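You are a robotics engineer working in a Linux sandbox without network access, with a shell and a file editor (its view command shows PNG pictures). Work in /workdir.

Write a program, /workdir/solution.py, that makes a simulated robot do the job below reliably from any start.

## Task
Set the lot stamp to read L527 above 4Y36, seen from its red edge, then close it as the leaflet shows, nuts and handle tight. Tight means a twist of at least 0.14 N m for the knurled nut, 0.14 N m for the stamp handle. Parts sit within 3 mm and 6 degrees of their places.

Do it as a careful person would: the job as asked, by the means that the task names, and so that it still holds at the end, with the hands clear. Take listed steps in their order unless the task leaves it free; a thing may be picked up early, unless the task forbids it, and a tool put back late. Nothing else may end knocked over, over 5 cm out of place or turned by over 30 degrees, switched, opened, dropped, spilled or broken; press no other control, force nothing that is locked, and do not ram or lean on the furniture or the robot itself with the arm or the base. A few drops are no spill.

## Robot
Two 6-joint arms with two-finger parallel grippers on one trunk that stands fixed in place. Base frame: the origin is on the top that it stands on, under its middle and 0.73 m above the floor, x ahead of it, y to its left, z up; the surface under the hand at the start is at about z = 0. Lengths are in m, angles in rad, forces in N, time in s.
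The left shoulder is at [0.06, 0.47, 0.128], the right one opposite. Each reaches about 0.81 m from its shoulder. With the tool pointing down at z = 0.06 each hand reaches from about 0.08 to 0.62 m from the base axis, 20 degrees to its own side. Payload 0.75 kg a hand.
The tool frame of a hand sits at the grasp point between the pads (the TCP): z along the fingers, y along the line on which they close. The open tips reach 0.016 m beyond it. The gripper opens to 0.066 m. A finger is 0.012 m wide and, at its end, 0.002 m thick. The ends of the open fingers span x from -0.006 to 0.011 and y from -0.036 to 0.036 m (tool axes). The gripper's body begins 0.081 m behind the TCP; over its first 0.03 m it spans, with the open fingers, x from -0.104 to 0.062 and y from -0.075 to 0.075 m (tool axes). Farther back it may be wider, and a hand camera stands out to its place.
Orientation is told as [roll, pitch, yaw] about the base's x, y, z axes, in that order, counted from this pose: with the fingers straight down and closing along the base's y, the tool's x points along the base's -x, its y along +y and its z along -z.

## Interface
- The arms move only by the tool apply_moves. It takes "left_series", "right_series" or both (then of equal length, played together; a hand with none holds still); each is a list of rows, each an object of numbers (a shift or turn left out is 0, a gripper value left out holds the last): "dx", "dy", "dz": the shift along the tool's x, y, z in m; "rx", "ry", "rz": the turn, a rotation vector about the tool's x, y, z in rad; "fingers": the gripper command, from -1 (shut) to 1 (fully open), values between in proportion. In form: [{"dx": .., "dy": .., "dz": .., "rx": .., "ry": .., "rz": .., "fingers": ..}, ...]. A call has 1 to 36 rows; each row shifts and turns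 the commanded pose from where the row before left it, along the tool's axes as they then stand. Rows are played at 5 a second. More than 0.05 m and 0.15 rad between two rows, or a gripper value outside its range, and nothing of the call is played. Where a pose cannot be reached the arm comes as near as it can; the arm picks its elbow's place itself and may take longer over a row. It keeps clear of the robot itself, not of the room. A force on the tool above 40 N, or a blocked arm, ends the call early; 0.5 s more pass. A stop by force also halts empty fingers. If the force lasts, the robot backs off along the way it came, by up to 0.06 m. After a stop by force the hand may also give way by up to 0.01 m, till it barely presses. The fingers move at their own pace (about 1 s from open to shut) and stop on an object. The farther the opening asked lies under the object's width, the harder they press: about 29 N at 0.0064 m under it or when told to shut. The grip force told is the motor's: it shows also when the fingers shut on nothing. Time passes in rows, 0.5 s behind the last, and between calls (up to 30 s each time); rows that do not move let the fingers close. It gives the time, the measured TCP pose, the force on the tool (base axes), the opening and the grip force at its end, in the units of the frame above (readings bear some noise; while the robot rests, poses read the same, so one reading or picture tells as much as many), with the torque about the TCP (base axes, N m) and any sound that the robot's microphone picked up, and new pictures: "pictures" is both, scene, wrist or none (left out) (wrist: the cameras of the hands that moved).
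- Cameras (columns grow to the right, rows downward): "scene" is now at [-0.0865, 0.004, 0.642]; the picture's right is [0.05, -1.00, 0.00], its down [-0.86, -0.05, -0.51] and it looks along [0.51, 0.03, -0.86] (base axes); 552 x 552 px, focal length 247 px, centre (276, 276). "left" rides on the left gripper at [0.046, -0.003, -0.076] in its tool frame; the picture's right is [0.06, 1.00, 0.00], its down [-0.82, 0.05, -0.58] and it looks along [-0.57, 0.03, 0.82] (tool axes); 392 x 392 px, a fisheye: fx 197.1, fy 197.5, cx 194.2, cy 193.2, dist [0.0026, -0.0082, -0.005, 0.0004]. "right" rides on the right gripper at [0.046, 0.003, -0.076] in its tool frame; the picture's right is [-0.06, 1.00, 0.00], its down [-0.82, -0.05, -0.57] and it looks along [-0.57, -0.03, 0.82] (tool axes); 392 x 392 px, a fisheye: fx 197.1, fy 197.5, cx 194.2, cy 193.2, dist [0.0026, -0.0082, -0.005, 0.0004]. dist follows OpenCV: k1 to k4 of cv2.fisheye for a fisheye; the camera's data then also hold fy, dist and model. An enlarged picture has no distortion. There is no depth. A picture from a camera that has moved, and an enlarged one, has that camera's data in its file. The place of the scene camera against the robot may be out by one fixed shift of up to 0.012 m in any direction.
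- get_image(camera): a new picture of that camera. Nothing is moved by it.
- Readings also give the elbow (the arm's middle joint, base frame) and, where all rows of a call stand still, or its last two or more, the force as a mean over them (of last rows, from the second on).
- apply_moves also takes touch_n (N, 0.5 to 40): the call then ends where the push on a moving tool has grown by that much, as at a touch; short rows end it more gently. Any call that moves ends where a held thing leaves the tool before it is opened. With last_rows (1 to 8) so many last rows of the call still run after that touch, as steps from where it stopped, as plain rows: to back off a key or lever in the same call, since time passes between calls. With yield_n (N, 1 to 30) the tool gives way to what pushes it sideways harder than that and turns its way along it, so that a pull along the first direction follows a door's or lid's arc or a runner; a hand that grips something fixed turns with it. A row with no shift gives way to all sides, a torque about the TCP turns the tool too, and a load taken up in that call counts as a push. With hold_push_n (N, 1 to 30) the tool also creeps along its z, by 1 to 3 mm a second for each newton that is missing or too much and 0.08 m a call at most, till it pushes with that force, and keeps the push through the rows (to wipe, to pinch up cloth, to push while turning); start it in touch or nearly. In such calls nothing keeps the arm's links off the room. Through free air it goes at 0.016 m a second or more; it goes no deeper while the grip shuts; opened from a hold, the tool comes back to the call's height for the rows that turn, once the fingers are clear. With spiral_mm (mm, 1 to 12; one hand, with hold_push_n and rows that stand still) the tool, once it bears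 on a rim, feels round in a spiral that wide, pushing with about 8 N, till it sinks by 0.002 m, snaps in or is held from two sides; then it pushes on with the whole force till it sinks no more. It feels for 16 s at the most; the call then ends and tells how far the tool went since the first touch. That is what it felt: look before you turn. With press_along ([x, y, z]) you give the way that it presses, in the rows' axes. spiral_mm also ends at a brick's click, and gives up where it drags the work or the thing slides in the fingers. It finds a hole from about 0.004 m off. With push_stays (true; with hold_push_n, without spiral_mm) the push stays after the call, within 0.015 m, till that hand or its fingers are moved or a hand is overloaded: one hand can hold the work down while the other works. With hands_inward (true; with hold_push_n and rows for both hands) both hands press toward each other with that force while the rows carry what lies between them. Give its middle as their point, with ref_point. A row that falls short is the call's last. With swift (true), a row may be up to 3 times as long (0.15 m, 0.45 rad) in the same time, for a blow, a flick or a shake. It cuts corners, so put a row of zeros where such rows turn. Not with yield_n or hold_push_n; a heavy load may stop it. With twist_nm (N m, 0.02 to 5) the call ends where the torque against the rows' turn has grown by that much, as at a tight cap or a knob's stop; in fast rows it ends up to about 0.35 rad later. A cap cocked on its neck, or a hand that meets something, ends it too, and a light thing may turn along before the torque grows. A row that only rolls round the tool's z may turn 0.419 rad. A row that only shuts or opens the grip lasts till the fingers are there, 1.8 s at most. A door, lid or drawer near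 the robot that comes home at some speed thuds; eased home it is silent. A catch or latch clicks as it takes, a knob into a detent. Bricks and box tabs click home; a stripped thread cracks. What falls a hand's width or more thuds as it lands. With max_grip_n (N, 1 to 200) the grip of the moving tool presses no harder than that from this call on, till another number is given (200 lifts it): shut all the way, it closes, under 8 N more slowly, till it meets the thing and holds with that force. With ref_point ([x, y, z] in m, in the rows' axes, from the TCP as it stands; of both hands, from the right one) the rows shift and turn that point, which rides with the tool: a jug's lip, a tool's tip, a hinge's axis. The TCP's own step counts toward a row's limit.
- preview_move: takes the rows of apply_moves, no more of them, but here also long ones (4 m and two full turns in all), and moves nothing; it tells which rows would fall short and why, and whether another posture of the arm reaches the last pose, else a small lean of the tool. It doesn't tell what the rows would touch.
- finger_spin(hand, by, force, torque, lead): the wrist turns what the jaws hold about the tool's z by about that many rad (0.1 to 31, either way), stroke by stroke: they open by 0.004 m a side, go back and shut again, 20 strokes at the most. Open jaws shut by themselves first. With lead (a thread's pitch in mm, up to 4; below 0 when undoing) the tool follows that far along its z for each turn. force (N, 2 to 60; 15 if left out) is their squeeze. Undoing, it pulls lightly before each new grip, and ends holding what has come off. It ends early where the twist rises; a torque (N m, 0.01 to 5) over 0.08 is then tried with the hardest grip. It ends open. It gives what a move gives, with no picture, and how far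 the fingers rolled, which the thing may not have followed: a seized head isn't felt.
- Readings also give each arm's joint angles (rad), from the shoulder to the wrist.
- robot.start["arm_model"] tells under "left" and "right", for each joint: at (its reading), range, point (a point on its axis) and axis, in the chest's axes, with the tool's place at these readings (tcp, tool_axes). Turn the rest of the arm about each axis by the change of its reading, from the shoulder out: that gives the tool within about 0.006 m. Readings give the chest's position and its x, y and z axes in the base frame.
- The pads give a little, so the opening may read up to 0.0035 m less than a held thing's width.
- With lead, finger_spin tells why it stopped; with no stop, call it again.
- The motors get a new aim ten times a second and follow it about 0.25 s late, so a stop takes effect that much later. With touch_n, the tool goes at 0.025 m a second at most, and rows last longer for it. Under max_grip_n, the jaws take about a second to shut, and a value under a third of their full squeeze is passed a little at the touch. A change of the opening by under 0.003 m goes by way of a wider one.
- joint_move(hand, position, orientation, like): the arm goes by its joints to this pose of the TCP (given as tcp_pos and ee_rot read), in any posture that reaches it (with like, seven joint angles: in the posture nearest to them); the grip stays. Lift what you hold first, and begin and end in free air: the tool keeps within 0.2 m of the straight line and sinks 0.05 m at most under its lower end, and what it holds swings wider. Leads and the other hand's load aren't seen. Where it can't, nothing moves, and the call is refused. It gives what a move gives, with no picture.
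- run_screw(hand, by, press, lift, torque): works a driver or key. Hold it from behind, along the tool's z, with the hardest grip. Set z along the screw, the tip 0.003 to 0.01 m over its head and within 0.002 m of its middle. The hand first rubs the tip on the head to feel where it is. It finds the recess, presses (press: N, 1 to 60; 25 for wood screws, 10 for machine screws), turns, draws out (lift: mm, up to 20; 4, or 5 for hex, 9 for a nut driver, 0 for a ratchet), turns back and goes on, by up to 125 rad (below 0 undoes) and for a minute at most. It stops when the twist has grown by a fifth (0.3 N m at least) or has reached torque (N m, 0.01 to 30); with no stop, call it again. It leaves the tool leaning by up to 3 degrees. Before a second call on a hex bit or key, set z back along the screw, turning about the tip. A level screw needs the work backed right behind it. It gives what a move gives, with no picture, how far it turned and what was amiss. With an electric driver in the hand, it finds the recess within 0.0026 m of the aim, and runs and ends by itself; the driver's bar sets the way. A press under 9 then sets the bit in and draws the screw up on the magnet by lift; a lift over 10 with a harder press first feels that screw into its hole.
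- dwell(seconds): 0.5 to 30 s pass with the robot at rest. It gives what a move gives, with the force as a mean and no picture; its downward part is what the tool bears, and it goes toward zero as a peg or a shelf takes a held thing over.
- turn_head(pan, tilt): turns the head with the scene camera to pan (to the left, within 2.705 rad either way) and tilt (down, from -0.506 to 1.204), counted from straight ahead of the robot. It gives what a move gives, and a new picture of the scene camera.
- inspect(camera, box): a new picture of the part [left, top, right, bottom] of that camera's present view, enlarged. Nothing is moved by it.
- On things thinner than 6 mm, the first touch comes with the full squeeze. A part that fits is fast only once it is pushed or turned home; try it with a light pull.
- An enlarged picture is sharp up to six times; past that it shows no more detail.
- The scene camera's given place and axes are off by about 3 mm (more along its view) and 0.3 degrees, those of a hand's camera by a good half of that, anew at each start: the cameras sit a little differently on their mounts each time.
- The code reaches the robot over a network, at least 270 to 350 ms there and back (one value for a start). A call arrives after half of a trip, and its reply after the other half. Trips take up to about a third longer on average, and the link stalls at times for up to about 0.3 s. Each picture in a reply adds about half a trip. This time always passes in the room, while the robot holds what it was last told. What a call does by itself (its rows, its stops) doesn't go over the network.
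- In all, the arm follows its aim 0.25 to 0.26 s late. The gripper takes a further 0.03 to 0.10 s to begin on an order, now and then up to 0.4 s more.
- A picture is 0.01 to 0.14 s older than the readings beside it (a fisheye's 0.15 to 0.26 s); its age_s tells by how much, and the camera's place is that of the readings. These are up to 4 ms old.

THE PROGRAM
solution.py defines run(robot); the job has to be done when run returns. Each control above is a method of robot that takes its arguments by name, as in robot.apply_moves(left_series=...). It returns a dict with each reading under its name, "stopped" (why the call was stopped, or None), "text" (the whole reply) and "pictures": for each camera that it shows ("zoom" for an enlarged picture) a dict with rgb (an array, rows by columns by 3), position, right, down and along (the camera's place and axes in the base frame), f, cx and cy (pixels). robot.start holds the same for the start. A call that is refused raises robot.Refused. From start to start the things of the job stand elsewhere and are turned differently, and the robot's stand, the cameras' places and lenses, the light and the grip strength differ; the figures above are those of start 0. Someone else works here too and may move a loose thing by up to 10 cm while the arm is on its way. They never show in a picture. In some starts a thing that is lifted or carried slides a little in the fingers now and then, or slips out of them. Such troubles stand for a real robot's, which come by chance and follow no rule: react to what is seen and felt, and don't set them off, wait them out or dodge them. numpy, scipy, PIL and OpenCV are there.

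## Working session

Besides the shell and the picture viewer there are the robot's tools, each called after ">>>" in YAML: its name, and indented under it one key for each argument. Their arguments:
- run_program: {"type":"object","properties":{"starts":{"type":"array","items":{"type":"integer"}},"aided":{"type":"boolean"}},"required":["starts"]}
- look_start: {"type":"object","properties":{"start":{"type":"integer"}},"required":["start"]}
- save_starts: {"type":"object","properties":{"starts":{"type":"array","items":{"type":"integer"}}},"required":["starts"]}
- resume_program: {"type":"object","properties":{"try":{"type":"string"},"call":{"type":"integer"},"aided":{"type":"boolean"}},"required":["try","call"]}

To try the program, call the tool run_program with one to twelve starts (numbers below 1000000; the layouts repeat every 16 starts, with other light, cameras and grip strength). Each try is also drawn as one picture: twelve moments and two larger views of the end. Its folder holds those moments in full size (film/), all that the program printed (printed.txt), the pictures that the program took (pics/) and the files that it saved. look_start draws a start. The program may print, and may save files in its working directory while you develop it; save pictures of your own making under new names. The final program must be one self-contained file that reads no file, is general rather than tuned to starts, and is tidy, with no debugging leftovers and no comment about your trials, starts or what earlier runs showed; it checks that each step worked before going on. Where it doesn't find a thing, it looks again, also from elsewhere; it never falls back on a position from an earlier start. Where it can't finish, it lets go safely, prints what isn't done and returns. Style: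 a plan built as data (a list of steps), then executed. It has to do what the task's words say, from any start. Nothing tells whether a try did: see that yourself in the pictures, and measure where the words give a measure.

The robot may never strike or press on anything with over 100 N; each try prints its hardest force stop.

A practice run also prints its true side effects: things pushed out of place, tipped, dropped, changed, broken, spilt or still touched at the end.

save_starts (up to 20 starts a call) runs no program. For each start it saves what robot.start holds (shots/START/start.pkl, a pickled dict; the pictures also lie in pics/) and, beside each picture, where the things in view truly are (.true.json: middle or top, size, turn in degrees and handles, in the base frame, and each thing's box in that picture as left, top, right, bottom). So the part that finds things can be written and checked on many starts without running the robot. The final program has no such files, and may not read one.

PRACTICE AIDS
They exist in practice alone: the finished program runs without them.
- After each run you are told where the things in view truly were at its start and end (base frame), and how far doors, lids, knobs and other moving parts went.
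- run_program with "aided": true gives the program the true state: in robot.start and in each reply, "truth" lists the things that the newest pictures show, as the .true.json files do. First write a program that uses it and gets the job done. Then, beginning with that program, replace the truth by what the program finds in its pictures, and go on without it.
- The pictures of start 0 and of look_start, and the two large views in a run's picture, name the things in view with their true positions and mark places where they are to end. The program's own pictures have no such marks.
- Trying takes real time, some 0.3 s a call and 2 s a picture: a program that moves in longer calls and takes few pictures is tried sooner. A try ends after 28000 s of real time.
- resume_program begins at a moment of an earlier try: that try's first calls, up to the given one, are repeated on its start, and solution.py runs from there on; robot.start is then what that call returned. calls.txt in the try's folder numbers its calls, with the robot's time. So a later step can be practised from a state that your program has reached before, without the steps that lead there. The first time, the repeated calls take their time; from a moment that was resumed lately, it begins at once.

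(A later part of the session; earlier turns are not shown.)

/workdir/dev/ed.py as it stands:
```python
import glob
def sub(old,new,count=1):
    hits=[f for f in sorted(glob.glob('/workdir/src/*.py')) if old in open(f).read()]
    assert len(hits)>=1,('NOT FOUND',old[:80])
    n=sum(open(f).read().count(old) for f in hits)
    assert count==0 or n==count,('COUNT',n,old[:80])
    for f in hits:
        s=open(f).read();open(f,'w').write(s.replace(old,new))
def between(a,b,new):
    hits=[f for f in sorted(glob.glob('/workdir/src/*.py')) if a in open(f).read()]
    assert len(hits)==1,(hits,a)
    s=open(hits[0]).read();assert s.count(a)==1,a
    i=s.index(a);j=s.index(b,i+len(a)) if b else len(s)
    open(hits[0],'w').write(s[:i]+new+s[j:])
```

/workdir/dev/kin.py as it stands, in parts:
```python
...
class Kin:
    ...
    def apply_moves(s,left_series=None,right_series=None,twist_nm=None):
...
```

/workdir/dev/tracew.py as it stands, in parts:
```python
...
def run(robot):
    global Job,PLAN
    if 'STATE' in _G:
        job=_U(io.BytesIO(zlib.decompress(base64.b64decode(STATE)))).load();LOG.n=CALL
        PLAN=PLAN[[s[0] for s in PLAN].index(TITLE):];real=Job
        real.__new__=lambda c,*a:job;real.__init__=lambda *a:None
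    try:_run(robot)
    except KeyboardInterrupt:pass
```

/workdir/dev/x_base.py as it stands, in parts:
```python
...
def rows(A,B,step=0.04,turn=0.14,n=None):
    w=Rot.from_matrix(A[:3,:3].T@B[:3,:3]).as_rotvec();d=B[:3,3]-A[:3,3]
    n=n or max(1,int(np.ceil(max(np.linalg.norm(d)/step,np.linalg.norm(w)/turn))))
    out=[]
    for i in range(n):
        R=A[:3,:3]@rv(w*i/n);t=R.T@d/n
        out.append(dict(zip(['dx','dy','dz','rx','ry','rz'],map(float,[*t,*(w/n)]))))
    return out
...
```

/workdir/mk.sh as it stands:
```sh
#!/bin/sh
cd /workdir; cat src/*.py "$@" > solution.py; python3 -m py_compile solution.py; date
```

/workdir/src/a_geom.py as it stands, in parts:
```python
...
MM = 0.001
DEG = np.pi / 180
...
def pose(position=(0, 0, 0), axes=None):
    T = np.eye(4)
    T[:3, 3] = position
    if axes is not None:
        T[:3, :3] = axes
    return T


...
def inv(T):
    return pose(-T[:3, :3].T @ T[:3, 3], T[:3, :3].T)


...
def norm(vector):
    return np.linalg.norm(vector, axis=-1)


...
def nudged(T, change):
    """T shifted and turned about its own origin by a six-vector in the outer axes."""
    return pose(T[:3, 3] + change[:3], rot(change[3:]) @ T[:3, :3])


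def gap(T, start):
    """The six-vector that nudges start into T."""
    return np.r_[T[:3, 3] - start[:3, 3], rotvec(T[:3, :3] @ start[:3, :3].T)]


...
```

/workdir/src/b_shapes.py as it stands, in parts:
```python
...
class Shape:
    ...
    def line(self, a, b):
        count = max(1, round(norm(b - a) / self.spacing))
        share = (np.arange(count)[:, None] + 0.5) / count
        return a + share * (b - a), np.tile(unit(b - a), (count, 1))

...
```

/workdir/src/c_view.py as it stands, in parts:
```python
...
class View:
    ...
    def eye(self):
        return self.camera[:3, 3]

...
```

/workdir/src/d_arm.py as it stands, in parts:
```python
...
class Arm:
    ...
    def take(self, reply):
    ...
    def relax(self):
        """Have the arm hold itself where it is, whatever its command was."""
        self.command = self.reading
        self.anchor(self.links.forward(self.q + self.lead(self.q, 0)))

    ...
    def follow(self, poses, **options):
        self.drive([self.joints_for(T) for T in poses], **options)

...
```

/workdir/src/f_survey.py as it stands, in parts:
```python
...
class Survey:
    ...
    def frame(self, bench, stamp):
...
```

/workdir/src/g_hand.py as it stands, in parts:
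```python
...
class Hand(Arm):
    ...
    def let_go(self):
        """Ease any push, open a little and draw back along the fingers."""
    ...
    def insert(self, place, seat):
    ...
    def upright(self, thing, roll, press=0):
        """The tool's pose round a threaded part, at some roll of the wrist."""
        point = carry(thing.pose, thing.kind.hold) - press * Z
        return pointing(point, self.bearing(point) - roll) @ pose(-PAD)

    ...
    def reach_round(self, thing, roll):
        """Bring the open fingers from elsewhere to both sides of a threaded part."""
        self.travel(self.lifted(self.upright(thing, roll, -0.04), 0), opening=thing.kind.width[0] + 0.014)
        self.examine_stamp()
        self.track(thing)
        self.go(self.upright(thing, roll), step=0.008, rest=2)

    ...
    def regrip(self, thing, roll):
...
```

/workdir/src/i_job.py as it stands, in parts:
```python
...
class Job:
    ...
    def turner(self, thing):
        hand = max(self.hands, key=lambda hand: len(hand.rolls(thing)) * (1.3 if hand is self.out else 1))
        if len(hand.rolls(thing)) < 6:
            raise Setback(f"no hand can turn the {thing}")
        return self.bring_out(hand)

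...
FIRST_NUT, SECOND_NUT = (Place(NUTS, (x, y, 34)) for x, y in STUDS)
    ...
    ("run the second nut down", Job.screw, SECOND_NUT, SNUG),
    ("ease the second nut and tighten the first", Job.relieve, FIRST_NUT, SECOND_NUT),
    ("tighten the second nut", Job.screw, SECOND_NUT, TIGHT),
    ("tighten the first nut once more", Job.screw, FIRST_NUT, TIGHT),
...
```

```bash
cd /workdir; for s in 144 145 147 148 149 150 151; do echo == $s; grep -E "^==|wind|unscrew" runs/023_start$s/out.txt | sed -n '/second nut down/,/screw the handle/p' | sed 's/ F\[[^]]*\]//; s/\[[0-9]* t[0-9]*\]//; s/ cpu.*//; s/ M-\?0\.[0-9]* //; s/wind //; s/roll/r/; s/left/l/' | awk '!/l [1-5]\./ && !/l 0\.2[0-9] z/' | sed 's/^==.*/--/' | cut -c1-190; done
```

```text
== 144
--
    True r 1.50 l -0.44 z 34.3 o19.5 M -1 0 7 2 0 2 1 4 3 0 4 7 8 0 6 8 11 12 7 11 14 13 11 10 -2 19 21 21 18 24 25 28 29 30
--
    unscrew None r -0.47 l -0.13 z 36.2 o31.5 M -11 -13 -12 -7 -4 -1
    True r 1.48 l -0.44 z 33.7 o19.8 M 3 7 0 6 2 7 3 8 6 -3 9 7 8 10 9 5 10 14 -0 12 13 19 19 22 23 28 28 25 30 25 34 31 30 31 38 36
--
    False r -2.08 l -0.21 z 34.7 o19.5 M 19 11 12 1
    False r -0.88 l -0.40 z 34.4 o19.5 M 26 23 20 27 28 33 32 35 37 28 30 26 26 25 28 22 19 22 12 8 -5
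    False r 2.57 l -0.95 z 33.6 o20.3 M 13 14 9 12 17 10 9 9 15 14 5 14 16 12 17 12 18 8 16 10 17 12 14 14 8 36
    True r -2.25 l -1.01 z 34.5 o19.7 M -9 3 41
--
    False r -1.84 l -0.56 z 33.8 o19.5 M 38 25 30 28 27 26 18 28 23 27 23 11 2
    True r -1.62 l -0.59 z 33.5 o20.2 M 32 36 36 37
--
== 145
--
    True r 1.25 l -0.40 z 34.9 o20.8 M 2 -2 1 3 6 1 5 5 2 -1 6 1 0 4 5 2 3 9 7 7 11 19 19 22 24 21 22 22 18 18
--
    unscrew None r -0.73 l -0.09 z 34.1 o32.8 M -13 -11 -7 -4 -6 -3
    True r 1.25 l -0.41 z 34.9 o19.8 M -1 2 1 6 4 1 7 2 2 1 1 -3 -2 6 11 -1 12 17 20 17 23 19 23 28 22 24 28 25 34 35 29 33 30 35 30
--
    False r -1.15 l -0.32 z 35.2 o19.6 M 31 32 26 28 26 27 25 25 28 27 20 21 8 12 14 15 14 9 -1
    True r 0.36 l -0.52 z 35.1 o19.6 M 42 40 38 12 16 13 15 20 10 21 18 18 21 26 26 20 22 23
--
    False r -1.99 l -0.51 z 34.9 o19.6 M 20 20 14 5 1
    True r -1.70 l -0.29 z 35.3 o20.6 M 37 29 38 41 29 39 35 30 33
--
== 147
--
    False r 1.03 l -0.37 z 33.9 o20.1 M 4 7 4 3 2 2 2 3 0 -2 2 2 4 4 6 12 9 14 13 14 18 13 22 16 15 16 15 11 -1
    True r 1.32 l -0.42 z 34.2 o19.8 M 17 23 26 28 28
--
    unscrew None r -1.41 l -0.10 z 34.9 o31.5 M -17 -18 -11 -4 -8 -4
    True r 1.02 l -0.36 z 34.1 o19.8 M 0 -0 2 0 6 -3 1 4 2 7 3 2 7 3 11 11 13 14 16 18 30 23 29 32 27 32 31 30 31 35 38
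--
    True r -1.55 l -0.27 z 34.2 o20.1 M 11 1 24 26 27 25 24 35 36 16 35 34 37 35 31 31 29
--
    True r -1.81 l -0.48 z 34.8 o20.5 M 10 -6 21 39 30 33 28 39 35 33 31 31 33
--
== 148
--
    False r 2.12 l -0.54 z 33.8 o20.4 M 0 -0 0 7 3 1 8 5 6 7 1 2 3 2 3 7 4 7 2 5 4 6 8 11 20 23 23 17 19 20 21 15 13 10 6 3
    True r -2.44 l -0.57 z 33.7 o19.5 M 19
--
    unscrew None r -2.57 l -0.25 z 35.1 o31.5 M 3 -8 -11 -6 -0 1
    False r 2.58 l -0.46 z 34.2 o19.5 M 0 6 -4 7 2 2 4 6 6 3 4 5 5 5 5 4 6 5 14 6 11 13 13 18 17 16 34
    True r -1.18 l -0.52 z 34.0 o20.4 M -2 34 40 39 38 39 35 34 34
--
    True r -2.08 l -0.34 z 34.7 o19.8 M 24 30 26 24 28 25 33 29 31 32 33 37 35
--
    False r -0.64 l -0.60 z 35.0 o19.5 M 19 41 43 36 40 32 40 33 32 26 21 23 23 25 22 11 18
    True r -0.56 l -0.62 z 34.9 o19.5 M 36
--
== 149
--
    False r 1.84 l -0.50 z 34.7 o20.9 M 8 -5 -2 5 3 6 -2 7 8 2 9 3 -1 7 5 6 6 5 8 8 11 12 6 15 5 17 15 9 20 25 18 17 20 3
    True r -2.45 l -0.52 z 34.5 o19.7 M 16
--
    unscrew None r -2.58 l -0.21 z 35.5 o31.7 M -4 -1 -6 -10 2 1
    False r 2.45 l -0.06 z 34.7 o19.7 M 8 4 4 2 5 5 1 6 3 -1
    False r 2.46 l -0.33 z 34.1 o19.7 M 3 4 1 0 1 5 3 1 3 3
    False r 2.42 l -0.59 z 34.1 o20.9 M 10 7 5 8 10 10 8 35 22 27 26 18 17 10
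    False r 1.78 l -0.75 z 33.9 o20.4 M 10 -6 32 35 26 32 32 28 20 18 26 25 25 19 25
    True r 1.28 l -0.83 z 34.3 o19.9 M 9 4 17 32 38
--
    False r -1.60 l -0.37 z 34.9 o19.7 M 26 16 27 20 16 13 10 6 -2
    False r -0.57 l -0.53 z 34.8 o19.7 M 23 12 18 13 13 6 11 2
    False r 0.10 l -0.64 z 34.8 o20.2 M 20 19 10 6 1
    False r 0.77 l -0.74 z 34.8 o20.9 M 20 29 21 28 25 23 18 19 5
    True r 1.29 l -0.70 z 34.9 o20.4 M 5 28 34 34 32 29 29 27 25 27
--
    False r 1.71 l -0.98 z 34.3 o20.6 M 3 9 34 29 33 29 21 11 16 5
    True r 1.66 l -1.12 z 34.1 o20.9 M 6 -1 30 35 32 34 21 21 15 26 35
--
== 150
--
    True r 1.46 l -0.43 z 34.0 o19.7 M 2 4 4 2 1 3 -0 4 2 6 8 1 3 7 9 -1 0 11 1 9 2 12 10 16 15 27 16 26 23 19 20 23
--
    unscrew None r -0.53 l -0.11 z 34.2 o31.6 M -6 -4 -10 -6 -2 -10
    True r 1.78 l -0.50 z 33.0 o20.7 M 3 3 3 6 2 6 -0 0 5 6 4 3 6 4 7 6 8 8 12 10 13 12 1 7 16 26 39 37 32 32 36 29 31 30 29
--
    False r -0.58 l -0.44 z 34.2 o20.4 M 8 -0 8 17 23 23 22 25 22 30 30 22 28 20 25 16 13 12 7 7 4
    False r 0.81 l -0.66 z 34.2 o20.1 M 1 31 26 23 23 23 11 20 20 16 18 15 9 4
    True r 1.29 l -0.73 z 34.2 o20.7 M 32 24 29 32 31 21 18 23
--
    False r -1.96 l -0.60 z 33.3 o20.7 M 7 28 23 28 28 28 23 27 21 19
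    False r -1.53 l -0.67 z 33.5 o20.1 M 5 -2 33 31
    True r -0.79 l -0.79 z 33.0 o19.7 M 33 28 30 28 26 26 21 18 8 6 35
--
== 151
--
    True r 1.71 l -0.47 z 34.1 o19.8 M 5 5 -2 4 2 -0 9 8 3 1 4 6 5 3 4 5 8 7 12 10 12 9 4 -1 14 12 15 18 23 20 22 24 27 28 25
--
    unscrew None r -0.28 l -0.16 z 35.2 o31.7 M -8 -8 -9 -11 -3 -6
    False r 1.03 l -0.38 z 33.0 o19.8 M 1 -1 5 -0 6 -2 -0 5 10 8 12 8 9 11 11 12 14 17 14 10 15 19 18 15 17
    False r -1.25 l -0.59 z 33.2 o20.2 M 3 -1 6 7 10 25 23 29 24 20 8 11
    False r -0.53 l -0.71 z 32.9 o20.9 M 15 16 16 21 8 4
    True r 0.07 l -0.80 z 32.7 o20.9 M -3 34 28 31 31 35 31 33 20 29
--
    False r -1.94 l -0.26 z 34.1 o20.5 M 24 21 21 13 6 3
    False r 2.57 l -0.98 z 33.4 o20.9 M 19 24 27 26 25 16 19 10 11 15 11 11 8 9 11 11 18 19 16 19 16 17 19 15 13 15 14 17 20 22 25 21 18 17 18 21 18 28 35 31 21 21 22 22 20 21 24
    False r -1.69 l -1.13 z 34.0 o19.8 M -9 34 28 23 23 22 14 13 9 -4
    True r -1.49 l -1.16 z 33.9 o20.2 M 25 23
--
    False r -1.78 l -0.93 z 33.8 o20.2 M 14 10 6 -3 21 21
    True r -0.16 l -1.19 z 33.3 o19.8 M 17 15 10 11 4 16 40 43 39 37 29 46 26 16 11 6 21 31 37 47
--
```

```bash
cd /workdir/dev; cat tw.py; ls; grep -l "unscrew" ../runs/0{18,19,20,21,22}_*/out.txt | wc -l
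```

```text
from pc import *
def curves(run,titles=('run the second','ease','tighten','screw the handle')):
    L=log(run);T=[(k['n'],k['title']) for nm,k,r in L if nm=='note' and 'title' in k]+[(1e9,'')]
    for (a,title),(b,_) in zip(T,T[1:]):
        if not title.startswith(titles):continue
        J=job_at(L,a);name='handle' if 'handle' in title else 'nut';out=[];prev=None
        for nm,k,r in L:
            if nm!='apply_moves' or not a<r['n']<=b:continue
            h=J.hands['right_series' in k];h.take(r);p=carry(h.tool,PAD)
            t=min([t for t in things_of(r) if name in t['name']],key=lambda t:norm(p-t['centre']),default=None)
            f=[t for t in things_of(r) if 'back' in t['name']]
            if t is None or not f or h.opening>(0.023 if name=='nut' else 0.039):
                prev=None
                if out and out[-1]!='|':out.append('|')
                continue
            cur=(h.roll,(f[0]['yaw']-t['yaw'])*DEG)
            if prev is None:p0=p
            elif abs(cur[0]-prev[0])>0.008:out.append('%.0f/%.0f:%.0f(%.1f x%.0f)'%((cur[0]-prev[0])/DEG,wrap(cur[1]-prev[1])/DEG,h.twist*100,h.opening/MM-19*(1+(name!='nut')),(p-p0)@h.tool[:3,0]/MM))
            prev=cur
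        print(run[9:],title[:18],' '.join(out[-int(os.environ.get("N",9)):]))
if __name__=='__main__':
    for d in sorted(glob.glob('../runs/%s*'%sys.argv[1])):curves(os.path.basename(d),tuple(sys.argv[2:]))
_e.py
cq.py
creep.py
data.py
drop.py
e1.py
e19.py
e2.py
e20.py
e21.py
e22.py
e23.py
e24.py
e25.py
e3.py
e4.py
e5.py
e6.py
e7.py
e8.py
ed.py
fits.py
ik1.py
ik2.py
kin.py
leads.py
lib.py
logw.py
m.py
mkstate.py
more.json
o.sh
pc.py
plot.py
probe.py
s1.py
shapeopt.py
state.py
sum.sh
sv.py
t1.py
t10.py
t11.py
t12.py
t13.py
t14.py
t15.py
t16.py
t17.py
t18.py
t19.py
t2.py
t20.py
t21.py
t22.py
t23.py
t24.py
t25.py
t26.py
t27.py
t3.py
t30.py
t31.py
t32.py
t33.py
t34.py
t35.py
t4.py
t40.py
t41.py
t42.py
t43.py
t44.py
t45.py
t46.py
t47.py
t48.py
t49.py
t5.py
t50.py
t51.py
t52.py
t53.py
t54.py
t55.py
t56.py
t6.py
t60.py
t61.py
t62.py
t63.py
t64.py
t65.py
t66.py
t67.py
t68.py
t69.py
t7.py
t70.py
t71.py
t72.py
t73.py
t8.py
t80.py
t81.py
t82.py
t83.py
t84.py
t85.py
t86.py
t87.py
t88.py
t89.py
t9.py
tr.py
tracew.py
tw.py
x_base.py
xc.py
32
```

```bash
cd /workdir/dev; cat > nt.py <<'E'
import pickle,glob,sys,os,numpy as np
def things_of(r):
    tr=r.get('truth') or [];tr=tr['things'] if isinstance(tr,dict) else tr
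    return [t for t in tr if 'foot_top_z' in t]
def trace(run):
    L=pickle.load(open('../runs/%s/log.pkl'%run,'rb'))
    title=None;fr=None;st={};rows=[];ply=None;yaw=None
    for nm,k,r in L:
        if nm=='note' and 'title' in k:title=k['title']
        T=things_of(r)
        f=next((t for t in T if 'frame' in t['name']),None);p=next((t for t in T if 'back' in t['name']),None)
        if f: yaw=f['yaw'];c=np.array(f['centre'][:2])
        elif p and yaw is not None and title and ('nut' in title or 'handle' in title): yaw=yaw+((p['yaw']-yaw+90)%180-90);c=np.array(p['centre'][:2])
        elif not T: continue
        if yaw is None: continue
        for t in T:
            if 'nut' in t['name'] and t['tilt']<4 and 0.039<t['centre'][2]<0.049:
                a=np.radians(yaw);d=np.array(t['centre'][:2])-c;x=d@[np.cos(a),np.sin(a)];y=d@[-np.sin(a),np.cos(a)]
                if abs(abs(x)-0.062)<0.004 and abs(y)<0.005:
                    i=int(x>0);rel=yaw-t['yaw']
                    if i not in st: st[i]=[rel,0,0]
                    st[i]=[rel,st[i][1]+(rel-st[i][0]+180)%360-180,t['centre'][2]*1000,t['foot_top_z']]
        if nm=='apply_moves' and st:
            h='right' if 'right_series' in k else 'left'
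            rows.append(dict(n=r['n'],title=title,h=h,M=r[h+'_wrist_torque'][2],o=r[h+'_gripper_width']*1000,a=[st.get(i,[0,0])[1] for i in(0,1)],z=[st.get(i,[0,0,0])[2] for i in(0,1)],p=p and (p['centre'][2],p['tilt'],p['foot_top_z']),F=r[h+'_force'],yaw=r[h+'_ee_rot'][2],fy=yaw))
    return rows
if __name__=='__main__':
  for d in sorted(sum([glob.glob('../runs/%s*'%a) for a in sys.argv[1:]],[])):
    run=os.path.basename(d)
    try: R=trace(run)
    except Exception as e: continue
    out=[]
    for a,b in zip(R,R[1:]+[None]):
        if b is None or a['title']!=b['title']: out.append('%d,%d'%tuple(a['a']))
    if len(out)>3: print(run,' | '.join(out),R[-1]['z'])
E
python3 nt.py 018 019 020 021 022
```

```text
018_start64 -455,0 | -543,-459 | -542,-459 | -542,-459 | -542,-459 | -542,-459 [42.0, 41.0]
018_start70 -455,0 | -455,-285 | -351,-285 | -351,-284 | -351,-284 | -351,-284 [41.0, 41.0]
019_start81 2055,0 | 2056,2255 | 2056,2141 | 2260,2141 | 2260,2159 | 2260,2160 [41.0, 41.0]
019_start82 2044,0 | 2044,2259 | 2044,2160 | 2235,2160 | 2234,2181 | 2234,2182 [41.0, 41.0]
019_start83 2059,0 | 2059,2253 | 2057,2158 | 2227,2158 | 2228,2178 | 2227,2178 [41.0, 41.0]
019_start85 1953,0 | 1953,2299 | 1953,2187 | 2160,2186 | 2160,2230 | 2160,2229 [41.0, 41.0]
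019_start91 2049,0 | 2035,2274 | 2036,2171 | 2240,2170 | 2240,2176 | 2240,2176 [41.0, 41.0]
020_start100 1975,0 | 1967,2316 | 1967,2204 | 2181,2204 | 2174,2377 | 2174,2378 | 2174,2378 | 2174,2378 | 2174,2378 [41.0, 41.0]
020_start102 926,0 | 925,2249 | 925,2134 | 2333,2135 | 2332,2259 | 2333,2260 | 2336,2259 | 2335,2260 | 2335,2260 [41.0, 41.0]
020_start103 2136,0 | 2136,2212 | 2136,2099 | 2281,2099 | 2280,2123 | 2281,2123 | 2279,2123 | 2280,2128 | 2279,2127 [41.0, 42.0]
020_start104 2116,0 | 2112,2288 | 2112,2287 | 2117,2286 | 2116,2286 | 2116,2286 | 2118,2284 | 2118,2284 | 2118,2284 [42.0, 41.0]
020_start105 1732,0 | 1732,2276 | 1732,2163 | 2368,2167 | 2367,2327 | 2368,2327 | 2367,2327 | 2367,2327 | 2367,2327 [41.0, 41.0]
020_start108 2061,0 | 2032,2300 | 2031,2198 | 2210,2198 | 2204,2338 | 2204,2338 | 2203,2338 | 2203,2338 | 2203,2338 [41.0, 41.0]
020_start109 999,0 | 1002,2542 | 1008,2529 | 1255,2541 [44.0, 41.0]
020_start110 2042,0 | 2038,2265 | 2037,2156 | 2250,2159 | 2229,2305 | 2230,2306 | 2229,2305 | 2228,2307 | 2228,2308 [41.0, 41.0]
020_start111 2054,0 | 2053,2266 | 2051,2138 | 2257,2137 | 2257,2286 | 2256,2286 | 2256,2286 | 2256,2286 | 2256,2286 [41.0, 41.0]
020_start96 2042,0 | 2018,2311 | 2007,2299 | 2071,2299 | 2071,2300 | 2071,2299 | 2075,2299 | 2050,2281 | 2050,2281 [42.0, 41.0]
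021_start113 2088,0 | 2087,2275 | 2290,2212 | 2291,2312 | 2291,2311 | 2291,2311 | 2291,2311 | 2291,2312 | 2291,2312 [41.0, 41.0]
021_start114 2050,0 | 2051,2257 | 2256,2161 | 2256,2170 | 2256,2170 | 2256,2170 | 2256,2170 | 2256,2174 | 2256,2174 [41.0, 41.0]
021_start115 2060,0 | 2059,2259 | 2265,2152 | 2263,2349 | 2264,2347 | 2264,2347 | 2262,2347 | 2262,2346 | 2262,2346 [41.0, 41.0]
021_start118 2057,0 | 2058,2275 | 2256,2165 | 2255,2184 | 2265,2185 | 2265,2186 | 2265,2188 | 2265,2192 | 2265,2192 [41.0, 41.0]
021_start121 2054,0 | 2054,2252 | 2250,2142 | 2250,2162 | 2260,2166 | 2261,2167 | 2261,2167 | 2261,2165 | 2261,2165 [41.0, 41.0]
021_start125 2063,0 | 2062,2250 | 2267,2140 | 2267,2154 | 2268,2154 | 2268,2154 | 2268,2154 | 2269,2158 | 2269,2158 [41.0, 41.0]
021_start126 2044,0 | 2034,2305 | 2126,2285 | 2066,2385 | 2179,2379 | 2179,2379 | 2180,2377 | 2180,2377 | 2180,2377 [41.0, 41.0]
021_start127 2059,0 | 2059,2246 | 2263,2139 | 2263,2267 | 2263,2267 | 2263,2267 | 2263,2267 | 2263,2267 | 2263,2267 [41.0, 41.0]
022_start128 2044,0 | 2045,2268 | 2249,2159 | 2247,2339 | 2248,2339 | 2248,2339 [41.0, 41.0]
022_start130 2068,0 | 2067,2263 | 2255,2151 | 2255,2173 | 2261,2173 | 2261,2173 [41.0, 41.0]
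022_start131 2076,0 | 2057,2283 | 2367,2194 | 2364,2362 | 2366,2353 | 2367,2353 [41.0, 41.0]
022_start132 1973,0 | 1973,2309 | 2180,2200 | 2159,2355 | 2169,2344 | 2169,2344 [41.0, 41.0]
022_start136 2114,0 | 2114,2235 | 2251,2147 | 2251,2168 | 2258,2168 | 2257,2167 [41.0, 41.0]
022_start138 2186,0 | 2179,2274 | 2348,2158 | 2347,2300 | 2353,2298 | 2354,2299 [41.0, 41.0]
022_start139 2037,0 | 2029,2297 | 2243,2193 | 2239,2362 | 2237,2362 | 2237,2362 [41.0, 41.0]
022_start140 2034,0 | 2034,2257 | 2232,2166 | 2232,2183 | 2240,2184 | 2240,2184 [41.0, 41.0]
022_start143 2060,0 | 2060,2251 | 2262,2159 | 2262,2364 | 2262,2364 | 2262,2364 [41.0, 41.0]
```

```bash
cd /workdir/dev; cat plot.py | head -30; python3 -c "import matplotlib; print(matplotlib.__version__)"; python3 - <<'E'
import glob,os
from nt import *
for d in sorted(glob.glob('../runs/0[01]*')):
    run=os.path.basename(d)
    try: R=trace(run)
    except Exception as e: continue
    if len(R)>20: print(run,len(R),R[-1]['a'],R[-1]['z'],R[-1]['p'],[max(r['a'][i] for r in R) for i in(0,1)])
E
```

```text
import numpy as np,cv2
COL=[(200,0,0),(0,150,0),(0,0,255),(200,0,200),(0,170,200),(120,120,120)]
def plot(x,Y,ylim,title='',size=(760,260),vlines=(),step=None):
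    w,h=size;im=np.full((h,w,3),255,np.uint8);x=np.asarray(x,float);Y=np.asarray(Y,float).reshape(len(x),-1)
    x0,x1=x.min(),x.max()+1e-9
    fx=lambda v:int(30+(v-x0)/(x1-x0)*(w-40));fy=lambda v:int(np.clip(h-15-(v-ylim[0])/(ylim[1]-ylim[0])*(h-30),0,h))
    for v in np.linspace(*ylim,7):cv2.line(im,(30,fy(v)),(w,fy(v)),(220,220,220));cv2.putText(im,'%g'%round(v,2),(0,fy(v)+4),0,.35,(0,0,0))
    for v in np.linspace(x0,x1,9)[:-1]:cv2.putText(im,'%.4g'%v,(fx(v),h-2),0,.35,(0,0,0))
    for v,c in vlines:cv2.line(im,(fx(v),0),(fx(v),h),c)
    for c in range(Y.shape[1]):
        for a,b in zip(x,Y[:,c]):cv2.circle(im,(fx(a),fy(b)),1,COL[c%6],-1)
    cv2.putText(im,title,(35,11),0,.45,(0,0,0));return im
def sheet(ims,n):
    while len(ims)%n:ims.append(ims[0]*0)
    cv2.imwrite('/tmp/a.png',np.vstack([np.hstack(ims[i:i+n]) for i in range(0,len(ims),n)]))
013_start8 126 [0, 2725.0] [0, 40.0] (0.05, 7, [0.025, 0.076]) [0, 2731.0]
014_start8 242 [-1407.0, -333.0] [41.0, 41.0] (0.045, 0, [0.029, 0.061]) [0, 0.0]
018_start64 390 [-542.0, -459.0] [42.0, 41.0] (0.045, 1, [0.028, 0.062]) [0.0, 4.0]
018_start67 195 [0, 173.0] [0, 44.0] (0.045, 0, [0.029, 0.061]) [0, 217.0]
018_start69 276 [1933.0, 0] [42.0, 0] (0.045, 0, [0.029, 0.061]) [1933.0, 0]
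018_start70 417 [-351.0, -284.0] [41.0, 41.0] (0.045, 0, [0.029, 0.061]) [0.0, 0]
019_start81 374 [2260.0, 2160.0] [41.0, 41.0] (0.045, 0, [0.029, 0.061]) [2261.0, 2255.0]
019_start82 381 [2234.0, 2182.0] [41.0, 41.0] (0.045, 0, [0.029, 0.061]) [2235.0, 2259.0]
019_start83 440 [2227.0, 2178.0] [41.0, 41.0] (0.045, 0, [0.029, 0.061]) [2228.0, 2253.0]
019_start85 472 [2160.0, 2229.0] [41.0, 41.0] (0.045, 0, [0.029, 0.061]) [2161.0, 2299.0]
019_start91 366 [2240.0, 2176.0] [41.0, 41.0] (0.045, 0, [0.029, 0.061]) [2240.0, 2283.0]Traceback (most recent call last):
  File "<string>", line 1, in <module>
    import matplotlib; print(matplotlib.__version__)
    ^^^^^^^^^^^^^^^^^
ModuleNotFoundError: No module named 'matplotlib'
```

```bash
cd /workdir/dev; python3 - <<'E'
from nt import *
R=trace('013_start8')
print(' '.join('%d:%.0f(t%s)'%(r['a'][1],100*r['M'],r['p'] and r['p'][1]) for r in R if r['a'][1]>1900 and r['o']<23))
for run in ('020_start109','020_start102','020_start105'):
  R=trace(run)
  print(run,' '.join('%d:%.0f(t%s)'%(r['a'][1],100*r['M'],r['p'] and r['p'][1]) for r in R if r['a'][1]>2100 and r['o']<23 and 'run the second' in r['title']))
E
python3 - <<'E'
import sys;sys.path.insert(0,'/workdir/dev')
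from nt import *
import cv2
W,H=1200,330
ims=[]
for titles,i in ((('run the second',),1),(('ease','tighten the first'),0),(('tighten the second',),1)):
    im=np.full((H,W,3),255,np.uint8)
    fx=lambda a:int((a-2040)/360*W);fy=lambda m:int(H-40-m/0.5*(H-50))
    for a in range(2050,2400,25):cv2.line(im,(fx(a),0),(fx(a),H),(225,225,225));cv2.putText(im,str(a),(fx(a),H-3),0,.35,0)
    for m in (0,.1,.2,.3,.4):cv2.line(im,(0,fy(m)),(W,fy(m)),(225,225,225));cv2.putText(im,str(m),(0,fy(m)),0,.35,0)
    for j,d in enumerate(sorted(glob.glob('../runs/02[12]*'))):
        R=trace(os.path.basename(d));col=tuple(int(c) for c in np.random.default_rng(j).integers(0,220,3))
        P=[(fx(r['a'][i]),fy(r['M'])) for r,q in zip(R[1:],R) if r['title'].startswith(titles) and r['o']<23 and r['a'][i]-q['a'][i]>=2]
        if P:cv2.polylines(im,[np.int32(P)],False,col,1,cv2.LINE_AA)
        for p in P:cv2.circle(im,p,2,col,-1)
    cv2.putText(im,titles[-1],(50,15),0,.5,0);ims.append(im)
cv2.imwrite('/tmp/a.png',np.vstack(ims))
E
```

```text
1920:2(t0) 1915:2(t0) 1984:4(t0) 2053:6(t0) 2122:3(t0) 2191:2(t0) 2185:-2(t0) 2254:4(t1) 2322:6(t2) 2391:-1(t3) 2459:4(t4) 2455:1(t4) 2523:10(t5) 2592:1(t6) 2661:12(t7) 2731:9(t7) 2725:-1(t7)
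020_start109 2108:-2(t0) 2118:8(t0) 2127:12(t0) 2133:-1(t0) 2143:-1(t0) 2153:5(t0) 2162:-1(t0) 2172:8(t0) 2182:3(t0) 2191:4(t0) 2201:9(t0) 2209:8(t0) 2219:3(t0) 2229:-1(t0) 2239:3(t0) 2248:-1(t0) 2253:10(t0) 2253:4(t0) 2253:1(t0) 2262:5(t1) 2271:2(t1) 2281:-1(t1) 2291:-1(t1) 2300:-5(t1) 2310:-4(t2) 2320:-2(t2) 2330:6(t2) 2339:3(t2) 2348:9(t2) 2356:14(t2) 2359:4(t2) 2359:8(t2) 2365:5(t2) 2371:3(t2) 2378:9(t2) 2383:4(t2) 2391:10(t2) 2399:6(t2) 2408:8(t2) 2418:10(t2) 2426:8(t2) 2435:8(t2) 2444:5(t2) 2453:2(t2) 2463:13(t2) 2468:8(t2) 2477:10(t2) 2485:0(t2) 2495:3(t2) 2504:11(t2) 2511:19(t2) 2513:5(t2) 2522:5(t2) 2522:-1(t2) 2542:-1(t2) 2542:25(t2) 2542:32(t2) 2542:-1(t2)
020_start102 2101:5(t0) 2110:-1(t0) 2119:3(t0) 2129:4(t0) 2138:8(t0) 2147:4(t0) 2156:7(t0) 2166:8(t0) 2175:8(t0) 2185:8(t0) 2194:5(t0) 2203:11(t0) 2211:12(t0) 2217:12(t0) 2223:11(t1) 2229:15(t1) 2234:16(t1) 2237:18(t1) 2239:15(t1) 2244:12(t1) 2249:19(t1) 2249:2(t1)
020_start105 2105:6(t0) 2114:0(t0) 2124:2(t0) 2134:4(t0) 2144:2(t0) 2153:-1(t0) 2163:-1(t0) 2172:0(t0) 2182:5(t0) 2192:5(t0) 2201:4(t0) 2211:4(t0) 2221:7(t0) 2231:5(t0) 2241:5(t0) 2250:6(t0) 2260:5(t1) 2268:10(t1) 2270:10(t1) 2271:3(t1) 2271:0(t1) 2274:18(t1) 2275:26(t1) 2276:5(t1)
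```

View /tmp/a.png

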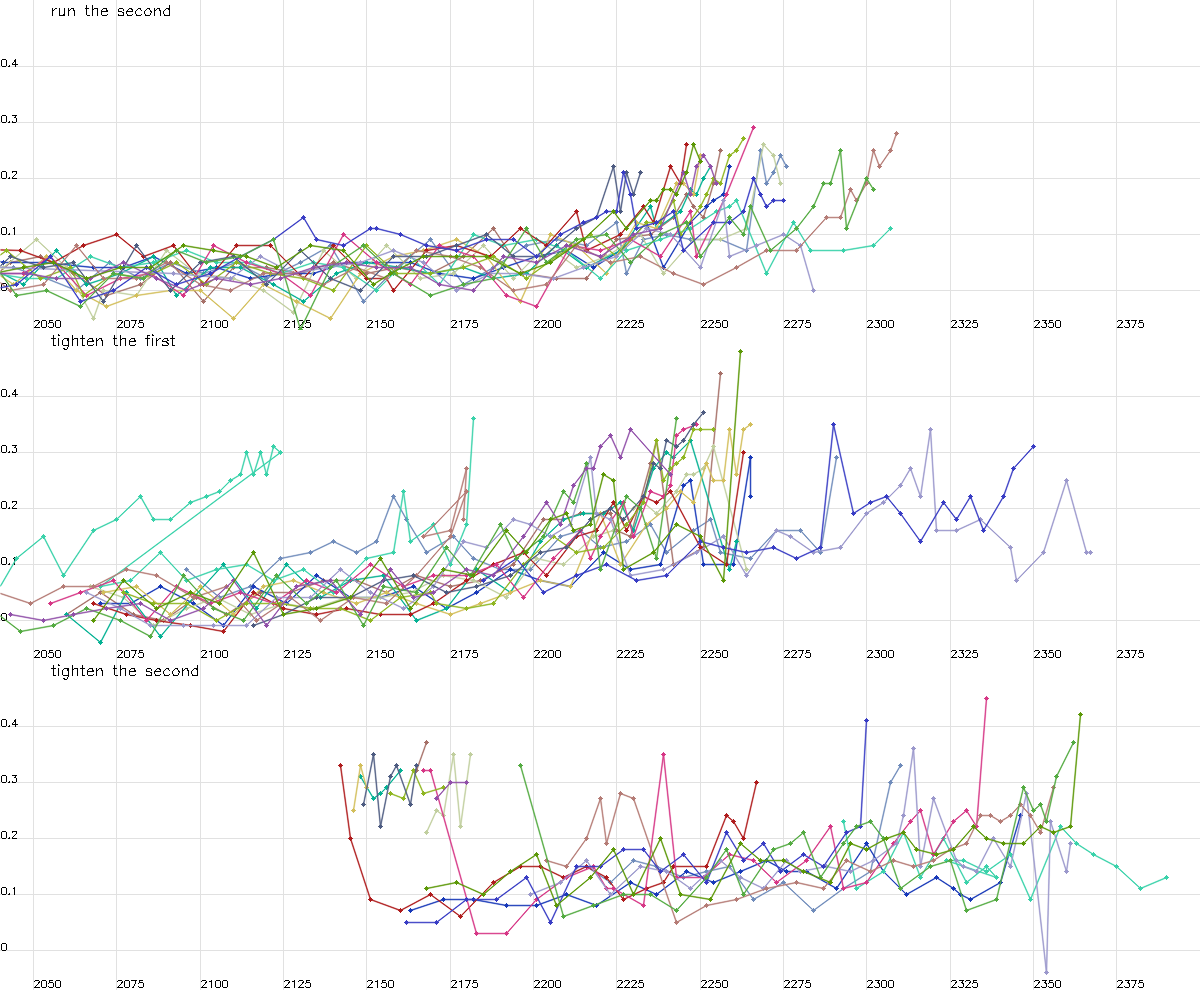

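```bash
cd /workdir/dev; python3 - <<'E'
from nt import *
for run in ('021_start127','022_start128','022_start130'):
  R=trace(run);last=None
  for r,q in zip(R[1:],R):
    if not r['title'].startswith(('ease','tighten')):continue
    if r['title']!=last:print('\n'+run,r['title'],r['n'],r['h'],end=': ');last=r['title'];
    i=int('tighten the second' in last)
    if r['o']>23:
        if q['o']<23:print('|',end=' ')
        continue
    if r['a'][0]<2190:continue
    print('%d:%.0f/%.0f'%(r['a'][i]-2000,100*r['M'],r['F'][2]),end=' ')
E
```

```text
021_start127 ease the second nut and tighten the first 982 right: | 197:12/11 204:8/14 213:15/14 219:16/16 224:21/14 228:16/17 233:22/16 237:21/12 241:23/12 242:26/13 243:28/8 244:26/4 244:18/14 250:13/6 258:10/0 263:30/-0 263:25/12 263:24/12 263:25/12 263:32/10 263:25/11 263:3/0 | 263:9/-0 263:21/14 263:31/4 263:19/11 263:15/8 263:12/10 263:7/1 263:1/4 263:37/8 263:3/-0 | 263:5/0 263:29/11 263:6/1 | 
021_start127 tighten the second nut 1069 right: 139:-1/-1 139:12/9 139:5/2 140:19/9 142:33/10 143:23/15 145:20/12 145:22/13 146:21/8 146:17/12 151:9/8 160:7/10 169:10/3 178:6/-0 188:12/-0 196:15/0 202:15/-0 209:13/1 216:15/0 222:13/0 223:8/0 224:7/0 227:9/-0 234:11/0 239:12/13 242:15/4 242:4/1 | 242:5/-0 242:25/10 242:19/11 242:12/8 242:11/12 242:-2/10 243:35/4 243:34/6 243:32/9 243:33/8 243:28/6 243:24/5 243:21/10 243:13/12 243:11/10 243:-1/9 243:8/1 252:15/-1 258:24/16 260:23/15 263:20/10 267:30/17 267:2/2 | 
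021_start127 tighten the first nut once more 1134 right: 263:3/0 263:21/4 263:13/14 263:7/8 263:1/5 263:10/6 263:34/3 263:9/-0 | 263:5/-0 263:19/15 263:29/9 263:28/9 263:27/10 263:17/10 263:11/4 263:11/5 263:-5/5 263:28/4 263:3/2 | 263:-1/2 263:16/15 263:30/9 263:26/10 263:23/8 263:14/8 263:11/4 263:4/8 263:14/5 263:32/9 263:6/1 | 
022_start128 ease the second nut and tighten the first 999 right: | 197:4/16 206:11/10 214:16/8 217:11/10 218:1/13 218:-7/-0 220:15/1 227:21/-0 230:15/14 235:23/8 239:22/12 241:24/12 243:33/7 245:34/6 246:32/11 247:30/11 249:35/8 249:32/12 249:34/12 249:38/6 249:32/7 249:8/0 | 
022_start128 tighten the second nut 1063 right: 159:0/11 167:32/2 169:32/8 170:34/9 171:26/11 171:30/4 172:33/7 173:25/9 173:31/7 174:23/10 174:23/4 174:24/7 175:8/8 183:3/2 192:3/5 201:9/2 210:13/2 218:15/1 222:11/4 222:-9/2 224:11/1 233:8/-0 239:35/-8 239:22/8 243:13/6 251:13/10 259:17/2 266:16/7 273:12/4 282:16/8 289:22/1 293:11/8 300:12/10 308:19/2 313:23/11 316:25/12 320:17/5 326:23/5 330:25/0 333:22/12 336:45/6 337:36/10 338:40/8 338:53/9 339:53/3 339:54/14 339:53/10 340:58/6 340:14/-2 | 
022_start128 tighten the first nut once more 1121 right: 247:-5/8 247:27/4 247:32/12 247:44/6 247:37/7 247:25/11 247:30/6 247:31/4 247:25/6 247:18/8 248:25/9 248:21/5 248:13/6 248:4/-0 248:0/-3 | 248:-8/-0 248:25/9 248:30/9 248:34/9 248:37/9 248:31/11 248:6/0 | 
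022_start130 ease the second nut and tighten the first 988 right: | 197:10/6 206:15/6 213:12/7 221:13/3 228:17/-2 233:21/2 237:32/10 239:25/9 241:27/10 243:28/8 245:29/14 246:32/7 248:34/8 250:34/8 251:36/9 252:34/10 254:34/8 255:32/7 255:5/-2 | 
022_start130 tighten the second nut 1053 left: 151:-3/0 152:14/4 157:28/3 158:21/16 161:27/15 162:32/14 164:32/10 165:29/10 167:28/3 168:29/8 169:35/11 170:35/4 171:30/16 173:29/16 173:-1/-0 | 
022_start130 tighten the first nut once more 1080 right: 255:1/8 255:5/2 255:-3/-1 256:42/1 257:44/8 258:41/8 258:36/13 259:34/1 260:32/9 260:39/9 261:34/9 261:33/9 261:2/-7 | 
```

```bash
cd /workdir/dev; cat mkstate.py; echo ----; cat e25.py | head -40; echo ----; grep -E "^==" ../runs/022_start130/out.txt | tail -7; grep -E "^==" ../runs/022_start140/out.txt | tail -7; cat creep.py | head -20
```

```text
from lib import *
import sys
L,N=notes(sys.argv[1]);k=[k for k in N if k.get('title','').endswith(sys.argv[2])][0]
open('/workdir/dev/state.py','w').write('STATE=%r\nTITLE=%r\nCALL=%d\n'%(k['state'],k['title'],k['n'])+('STOP=%r\n'%sys.argv[3] if len(sys.argv)>3 else ''));print('resume at call',k['n'],k['title'])
----
from ed import *
sub('''        self.frame = None

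''','''        self.frame = None
        self.blanks = []                           # where a hand has looked for a thing in vain

''')
sub('''        if seen.sureness() < 1.2 * GOOD_MATCH[thing.shape]:
''','''        if seen.sureness() < 1.2 * GOOD_MATCH[thing.shape]:
            self.bench.blanks.append(thing.middle)
''')
between('''        spot = place.poses(self.bench.frame)[0][:3, 3]
        things = [''','    def in_the_way','''        def rank(thing):
            doubts = sum(norm(blank - thing.middle) < 0.02 for blank in self.bench.blanks)
            return (doubts + 1.5 * (thing.sign != place.sign), thing.legibility,
                    norm(thing.middle - place.poses(self.bench.frame)[0][:3, 3]))

        things = [thing for thing in self.bench.loose if thing.kind is place.kind
                  and (thing.sign == place.sign or not thing.seen_by
                       or thing.sign is None and tilt_of(thing.pose) > 30 * DEG)]
        return min(things, key=rank) if things else self.hunt(place)

''')
----
== [557 t1114] put on the back plate cpu 101
== [631 t1266] run the first nut nearly down cpu 130
== [809 t1652] run the second nut down cpu 160
== [986 t2036] ease the second nut and tighten the first cpu 168
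== [1051 t2157] tighten the second nut cpu 171
== [1078 t2211] tighten the first nut once more cpu 173
== [1102 t2263] screw the handle tight cpu 174
== [452 t863] put on the back plate cpu 103
== [540 t1045] run the first nut nearly down cpu 130
== [719 t1451] run the second nut down cpu 160
== [895 t1840] ease the second nut and tighten the first cpu 167
== [957 t1950] tighten the second nut cpu 170
== [979 t1992] tighten the first nut once more cpu 171
== [1013 t2050] screw the handle tight cpu 173
from pc import *
for d in sorted(glob.glob('../runs/%s_*'%sys.argv[1])):
    run=os.path.basename(d);L=log(run);out=[];f=f0=None
    for nm,k,r in L+[('note',{'title':'end'},{})]:
        c=[t for t in things_of(r) if 'frame' in t['name']]
        if c:f=c[0];f0=f0 or f
        if nm=='note' and 'title' in k and k['title'].split()[0] in('put','run','ease','tighten','screw','end') or nm=='note' and k.get('title')=='probe 0':
            out.append('%s %.0f/%.0f'%(k['title'][:4],wrap((f['yaw']-f0['yaw'])*DEG)/DEG,norm(np.array(f['centre'])-f0['centre'])/MM))
    print(run,' | '.join(out))
```

```bash
cd /workdir/dev; cat > xn.py <<'E'


_ANG={}
def _angles(job):
    T=things_of(LOG.log[-1][2]) or next(things_of(r) for n,k,r in LOG.log[::-1] if things_of(r))
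    p=next((t for t in T if 'back' in t['name']),None)
    if p is None:return
    _ANG.setdefault('y0',p['yaw']);_ANG.setdefault('c0',np.array(p['centre']));_ANG['y']=(p['yaw']-_ANG['y0']+180)%360-180;_ANG['c']=norm(_ANG['c0']-p['centre'])/MM;_ANG['t']=p['tilt']
    for t in T:
        if 'nut' in t['name']:
            i=int((np.array(t['centre'])-p['centre'])@job.bench.frame.pose[:3,0]>0);rel=p['yaw']-t['yaw']
            a,b=_ANG.get(i,(rel,A0[i]));_ANG[i]=(rel,b+(rel-a+180)%360-180)
def swift_send(h,commands,rest,**kw):
    rows,aims=[],[h.command]
    for target in commands:
        row=gap(inv(aims[-1])@target,np.eye(4)).round(4)
        rows.append(dict(zip(("dx","dy","dz","rx","ry","rz"),row.tolist())));aims.append(aims[-1]@nudged(np.eye(4),row))
    rows+=[{} for _ in range(rest)]
    h.take(h.robot.apply_moves(**{h.name+'_series':rows},swift=True,**kw));h.command=aims[-1]
    if h.reply['stopped']:print('STOP',h.reply['stopped']);h.relax()
def turn(job,i,by,rate=0.13,press=3.0,rest=3):
    h=job.out;thing=job.fitted[(FIRST_NUT,SECOND_NUT)[i]];r0=h.roll
    rolls=np.linspace(r0,r0+by,2+int(abs(by)/rate))[1:]
    h.send=lambda c,o,r:swift_send(h,c,r)
    try:h.follow([h.upright(thing,r,press*MM) for r in rolls],rest=rest)
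    finally:del h.send
    _angles(job)
    print('%+.0f>%d:%.0f'%((h.roll-r0)/DEG,_ANG[i][1]-2000,100*h.twist),end=' ')
    return h.twist
def status(job):
    _angles(job);h=job.out;print('[%d,%d y%d c%d o%.1f]'%(_ANG[0][1],_ANG[1][1],_ANG['y'],_ANG['c'],h.opening/MM))
def grab(job,i,roll=-2.0):
    thing=job.fitted[(FIRST_NUT,SECOND_NUT)[i]]
    if job.out and job.out.opening<0.025 and _ANG.get('i')!=i:job.out.let_go()
    if _ANG.get('i')!=i:
        h=job.turner(thing);h.reach_round(thing,roll)
    h=job.out;_ANG['i']=i;h.regrip(thing,roll);print('grab',i,h.name,end=' ');status(job);return h
E
cat > x1.py <<'E'
A0=[2261,2173]
def exp(job):
    grab(job,1,-1.5)
    print('undo',end=' ');[turn(job,1,-0.07) for _ in range(7)];status(job)
    print('fast',end=' ');[turn(job,1,0.8,0.41) for _ in range(4)];status(job)
    print('undo',end=' ');[turn(job,1,-0.07) for _ in range(8)];status(job)
    grab(job,1,-1.5)
    print('fast',end=' ');[turn(job,1,0.8,0.41) for _ in range(3)];status(job)
    grab(job,0,-1.5)
    print('undo',end=' ');[turn(job,0,-0.07) for _ in range(8)];status(job)
    print('fast',end=' ');[turn(job,0,0.8,0.41) for _ in range(3)];status(job)
    print('undo',end=' ');[turn(job,0,-0.07) for _ in range(8)];status(job)
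    job.out.let_go()
PLAN=[(TITLE,exp)]
E
python3 mkstate.py 022_start130 "screw the handle tight"; cd ..; ./mk.sh dev/logw.py dev/tracew.py dev/state.py dev/xn.py dev/x1.py
```

```text
resume at call 1102 screw the handle tight
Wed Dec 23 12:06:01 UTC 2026
```

>>> resume_program:
  try: "022_start130"
  call: 1102
  aided: true

```text
start 130: the program ran to its end; ended at 2263 s after 0 calls; force stops 0; side effects: none; picture: runs/024_start130/film.png
truly, at the start (base frame, m): stamp frame middle [0.369, -0.019, 0.024], turned -92.0 degrees; two type middle [0.365, 0.518, 0.014], turned 99.0 degrees; three type middle [0.178, 0.244, 0.014], turned 2.0 degrees; four type middle [0.449, 0.048, 0.014], turned -114.0 degrees; five type middle [0.569, 0.325, 0.014], turned 89.0 degrees; six type middle [0.197, 0.182, 0.014], turned -82.0 degrees; seven type middle [0.099, 0.299, 0.014], turned -49.0 degrees; letter l type middle [0.419, 0.099, 0.014], turned 19.0 degrees; letter y type middle [0.675, 0.315, 0.014], turned -151.0 degrees; stamp back plate middle [0.287, -0.266, 0.024], turned -79.0 degrees; knurled nut middle [0.248, -0.131, 0.007], turned 116.0 degrees; knurled nut middle [0.429, -0.25, 0.015], turned 69.0 degrees; stamp handle middle [0.266, -0.507, 0.029], turned -129.0 degrees; nine type middle [0.383, 0.235, 0.022], turned -90.0 degrees; eight type middle [0.383, 0.295, 0.022], turned -90.0 degrees; lot stamp parts board middle [0.383, -0.305, 0.004], turned -90.0 degrees
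truly, at the end (base frame, m): stamp frame middle [0.372, -0.019, 0.024], turned -93.0 degrees; two type middle [0.395, -0.031, 0.015], turned -93.0 degrees; three type middle [0.351, -0.029, 0.015], turned -93.0 degrees; four type middle [0.353, 0.016, 0.015], turned -93.0 degrees; six type middle [0.35, -0.052, 0.015], turned -93.0 degrees; seven type middle [0.394, -0.054, 0.015], turned -93.0 degrees; letter l type middle [0.397, 0.014, 0.015], turned -93.0 degrees; letter y type middle [0.352, -0.006, 0.015], turned -93.0 degrees; stamp back plate middle [0.374, -0.018, 0.045], turned 87.0 degrees; knurled nut middle [0.37, -0.081, 0.041], turned 102.0 degrees; knurled nut middle [0.376, 0.043, 0.041], turned -45.0 degrees; stamp handle middle [0.266, -0.507, 0.029], turned -129.0 degrees; nine type middle [0.383, 0.235, 0.022], turned -90.0 degrees; lot stamp leaflet middle [0.633, 0.01, 0.133], turned -90.0 degrees; eight type middle [0.383, 0.295, 0.022], turned -90.0 degrees; lot stamp parts board middle [0.383, 0.325, 0.007], turned -90.0 degrees
CRASH 17, in travel
    self.anchor(self.command)
    ~~~~~~~~~~~^^^^^^^^^^^^^^
  File "solution.py", line 591, in anchor
    like=list(map(float, self.reply[f"{self.name}_joint angles"]))))
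                         ~~~~~~~~~~^^^^^^^^^^^^^^^^^^^^^^^^^^^^^
TypeError: 'NoneType' object is not subscriptable
```

```bash
cd /workdir; sed -i "s/load();LOG.n=CALL/load();LOG.n=CALL;[h.take(robot.start) for h in job.hands];job.bench.__dict__.setdefault('hunches',{})/" dev/tracew.py; ./mk.sh dev/logw.py dev/tracew.py dev/state.py dev/xn.py dev/x1.py
```

```text
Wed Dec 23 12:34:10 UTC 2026
```

>>> resume_program:
  try: "022_start130"
  call: 1102
  aided: true

```text
start 130: the program ran to its end; ended at 2419 s after 79 calls; force stops 0; side effects: none; picture: runs/025_start130/film.png
truly, at the start (base frame, m): stamp frame middle [0.369, -0.019, 0.024], turned -92.0 degrees; two type middle [0.365, 0.518, 0.014], turned 99.0 degrees; three type middle [0.178, 0.244, 0.014], turned 2.0 degrees; four type middle [0.449, 0.048, 0.014], turned -114.0 degrees; five type middle [0.569, 0.325, 0.014], turned 89.0 degrees; six type middle [0.197, 0.182, 0.014], turned -82.0 degrees; seven type middle [0.099, 0.299, 0.014], turned -49.0 degrees; letter l type middle [0.419, 0.099, 0.014], turned 19.0 degrees; letter y type middle [0.675, 0.315, 0.014], turned -151.0 degrees; stamp back plate middle [0.287, -0.266, 0.024], turned -79.0 degrees; knurled nut middle [0.248, -0.131, 0.007], turned 116.0 degrees; knurled nut middle [0.429, -0.25, 0.015], turned 69.0 degrees; stamp handle middle [0.266, -0.507, 0.029], turned -129.0 degrees; nine type middle [0.383, 0.235, 0.022], turned -90.0 degrees; eight type middle [0.383, 0.295, 0.022], turned -90.0 degrees; lot stamp parts board middle [0.383, -0.305, 0.004], turned -90.0 degrees
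truly, at the end (base frame, m): stamp frame middle [0.368, -0.02, 0.024], turned -96.0 degrees; stamp back plate middle [0.37, -0.02, 0.045], turned 84.0 degrees; knurled nut middle [0.363, -0.082, 0.041], turned 67.0 degrees; knurled nut middle [0.376, 0.041, 0.041], turned -45.0 degrees; stamp handle middle [0.266, -0.507, 0.029], turned -129.0 degrees; letter m type middle [0.298, 0.355, 0.022], turned -90.0 degrees; blue jersey middle [0.142, -0.79, 0.022], its own corners (two of the hem, then the upper outer ends) [[0.192, -0.767, 0.003], [0.138, -0.796, 0.002], [0.109, -0.728, 0.001], [0.185, -0.905, 0.002]], the middle of its top edge [0.096, -0.825, 0.002], 22% lying open; lot stamp parts board middle [0.383, 0.325, 0.007], turned -90.0 degrees; eight type middle [0.383, 0.295, 0.022], turned -90.0 degrees; lot stamp parts board middle [0.383, -0.305, 0.004], turned -90.0 degrees
```

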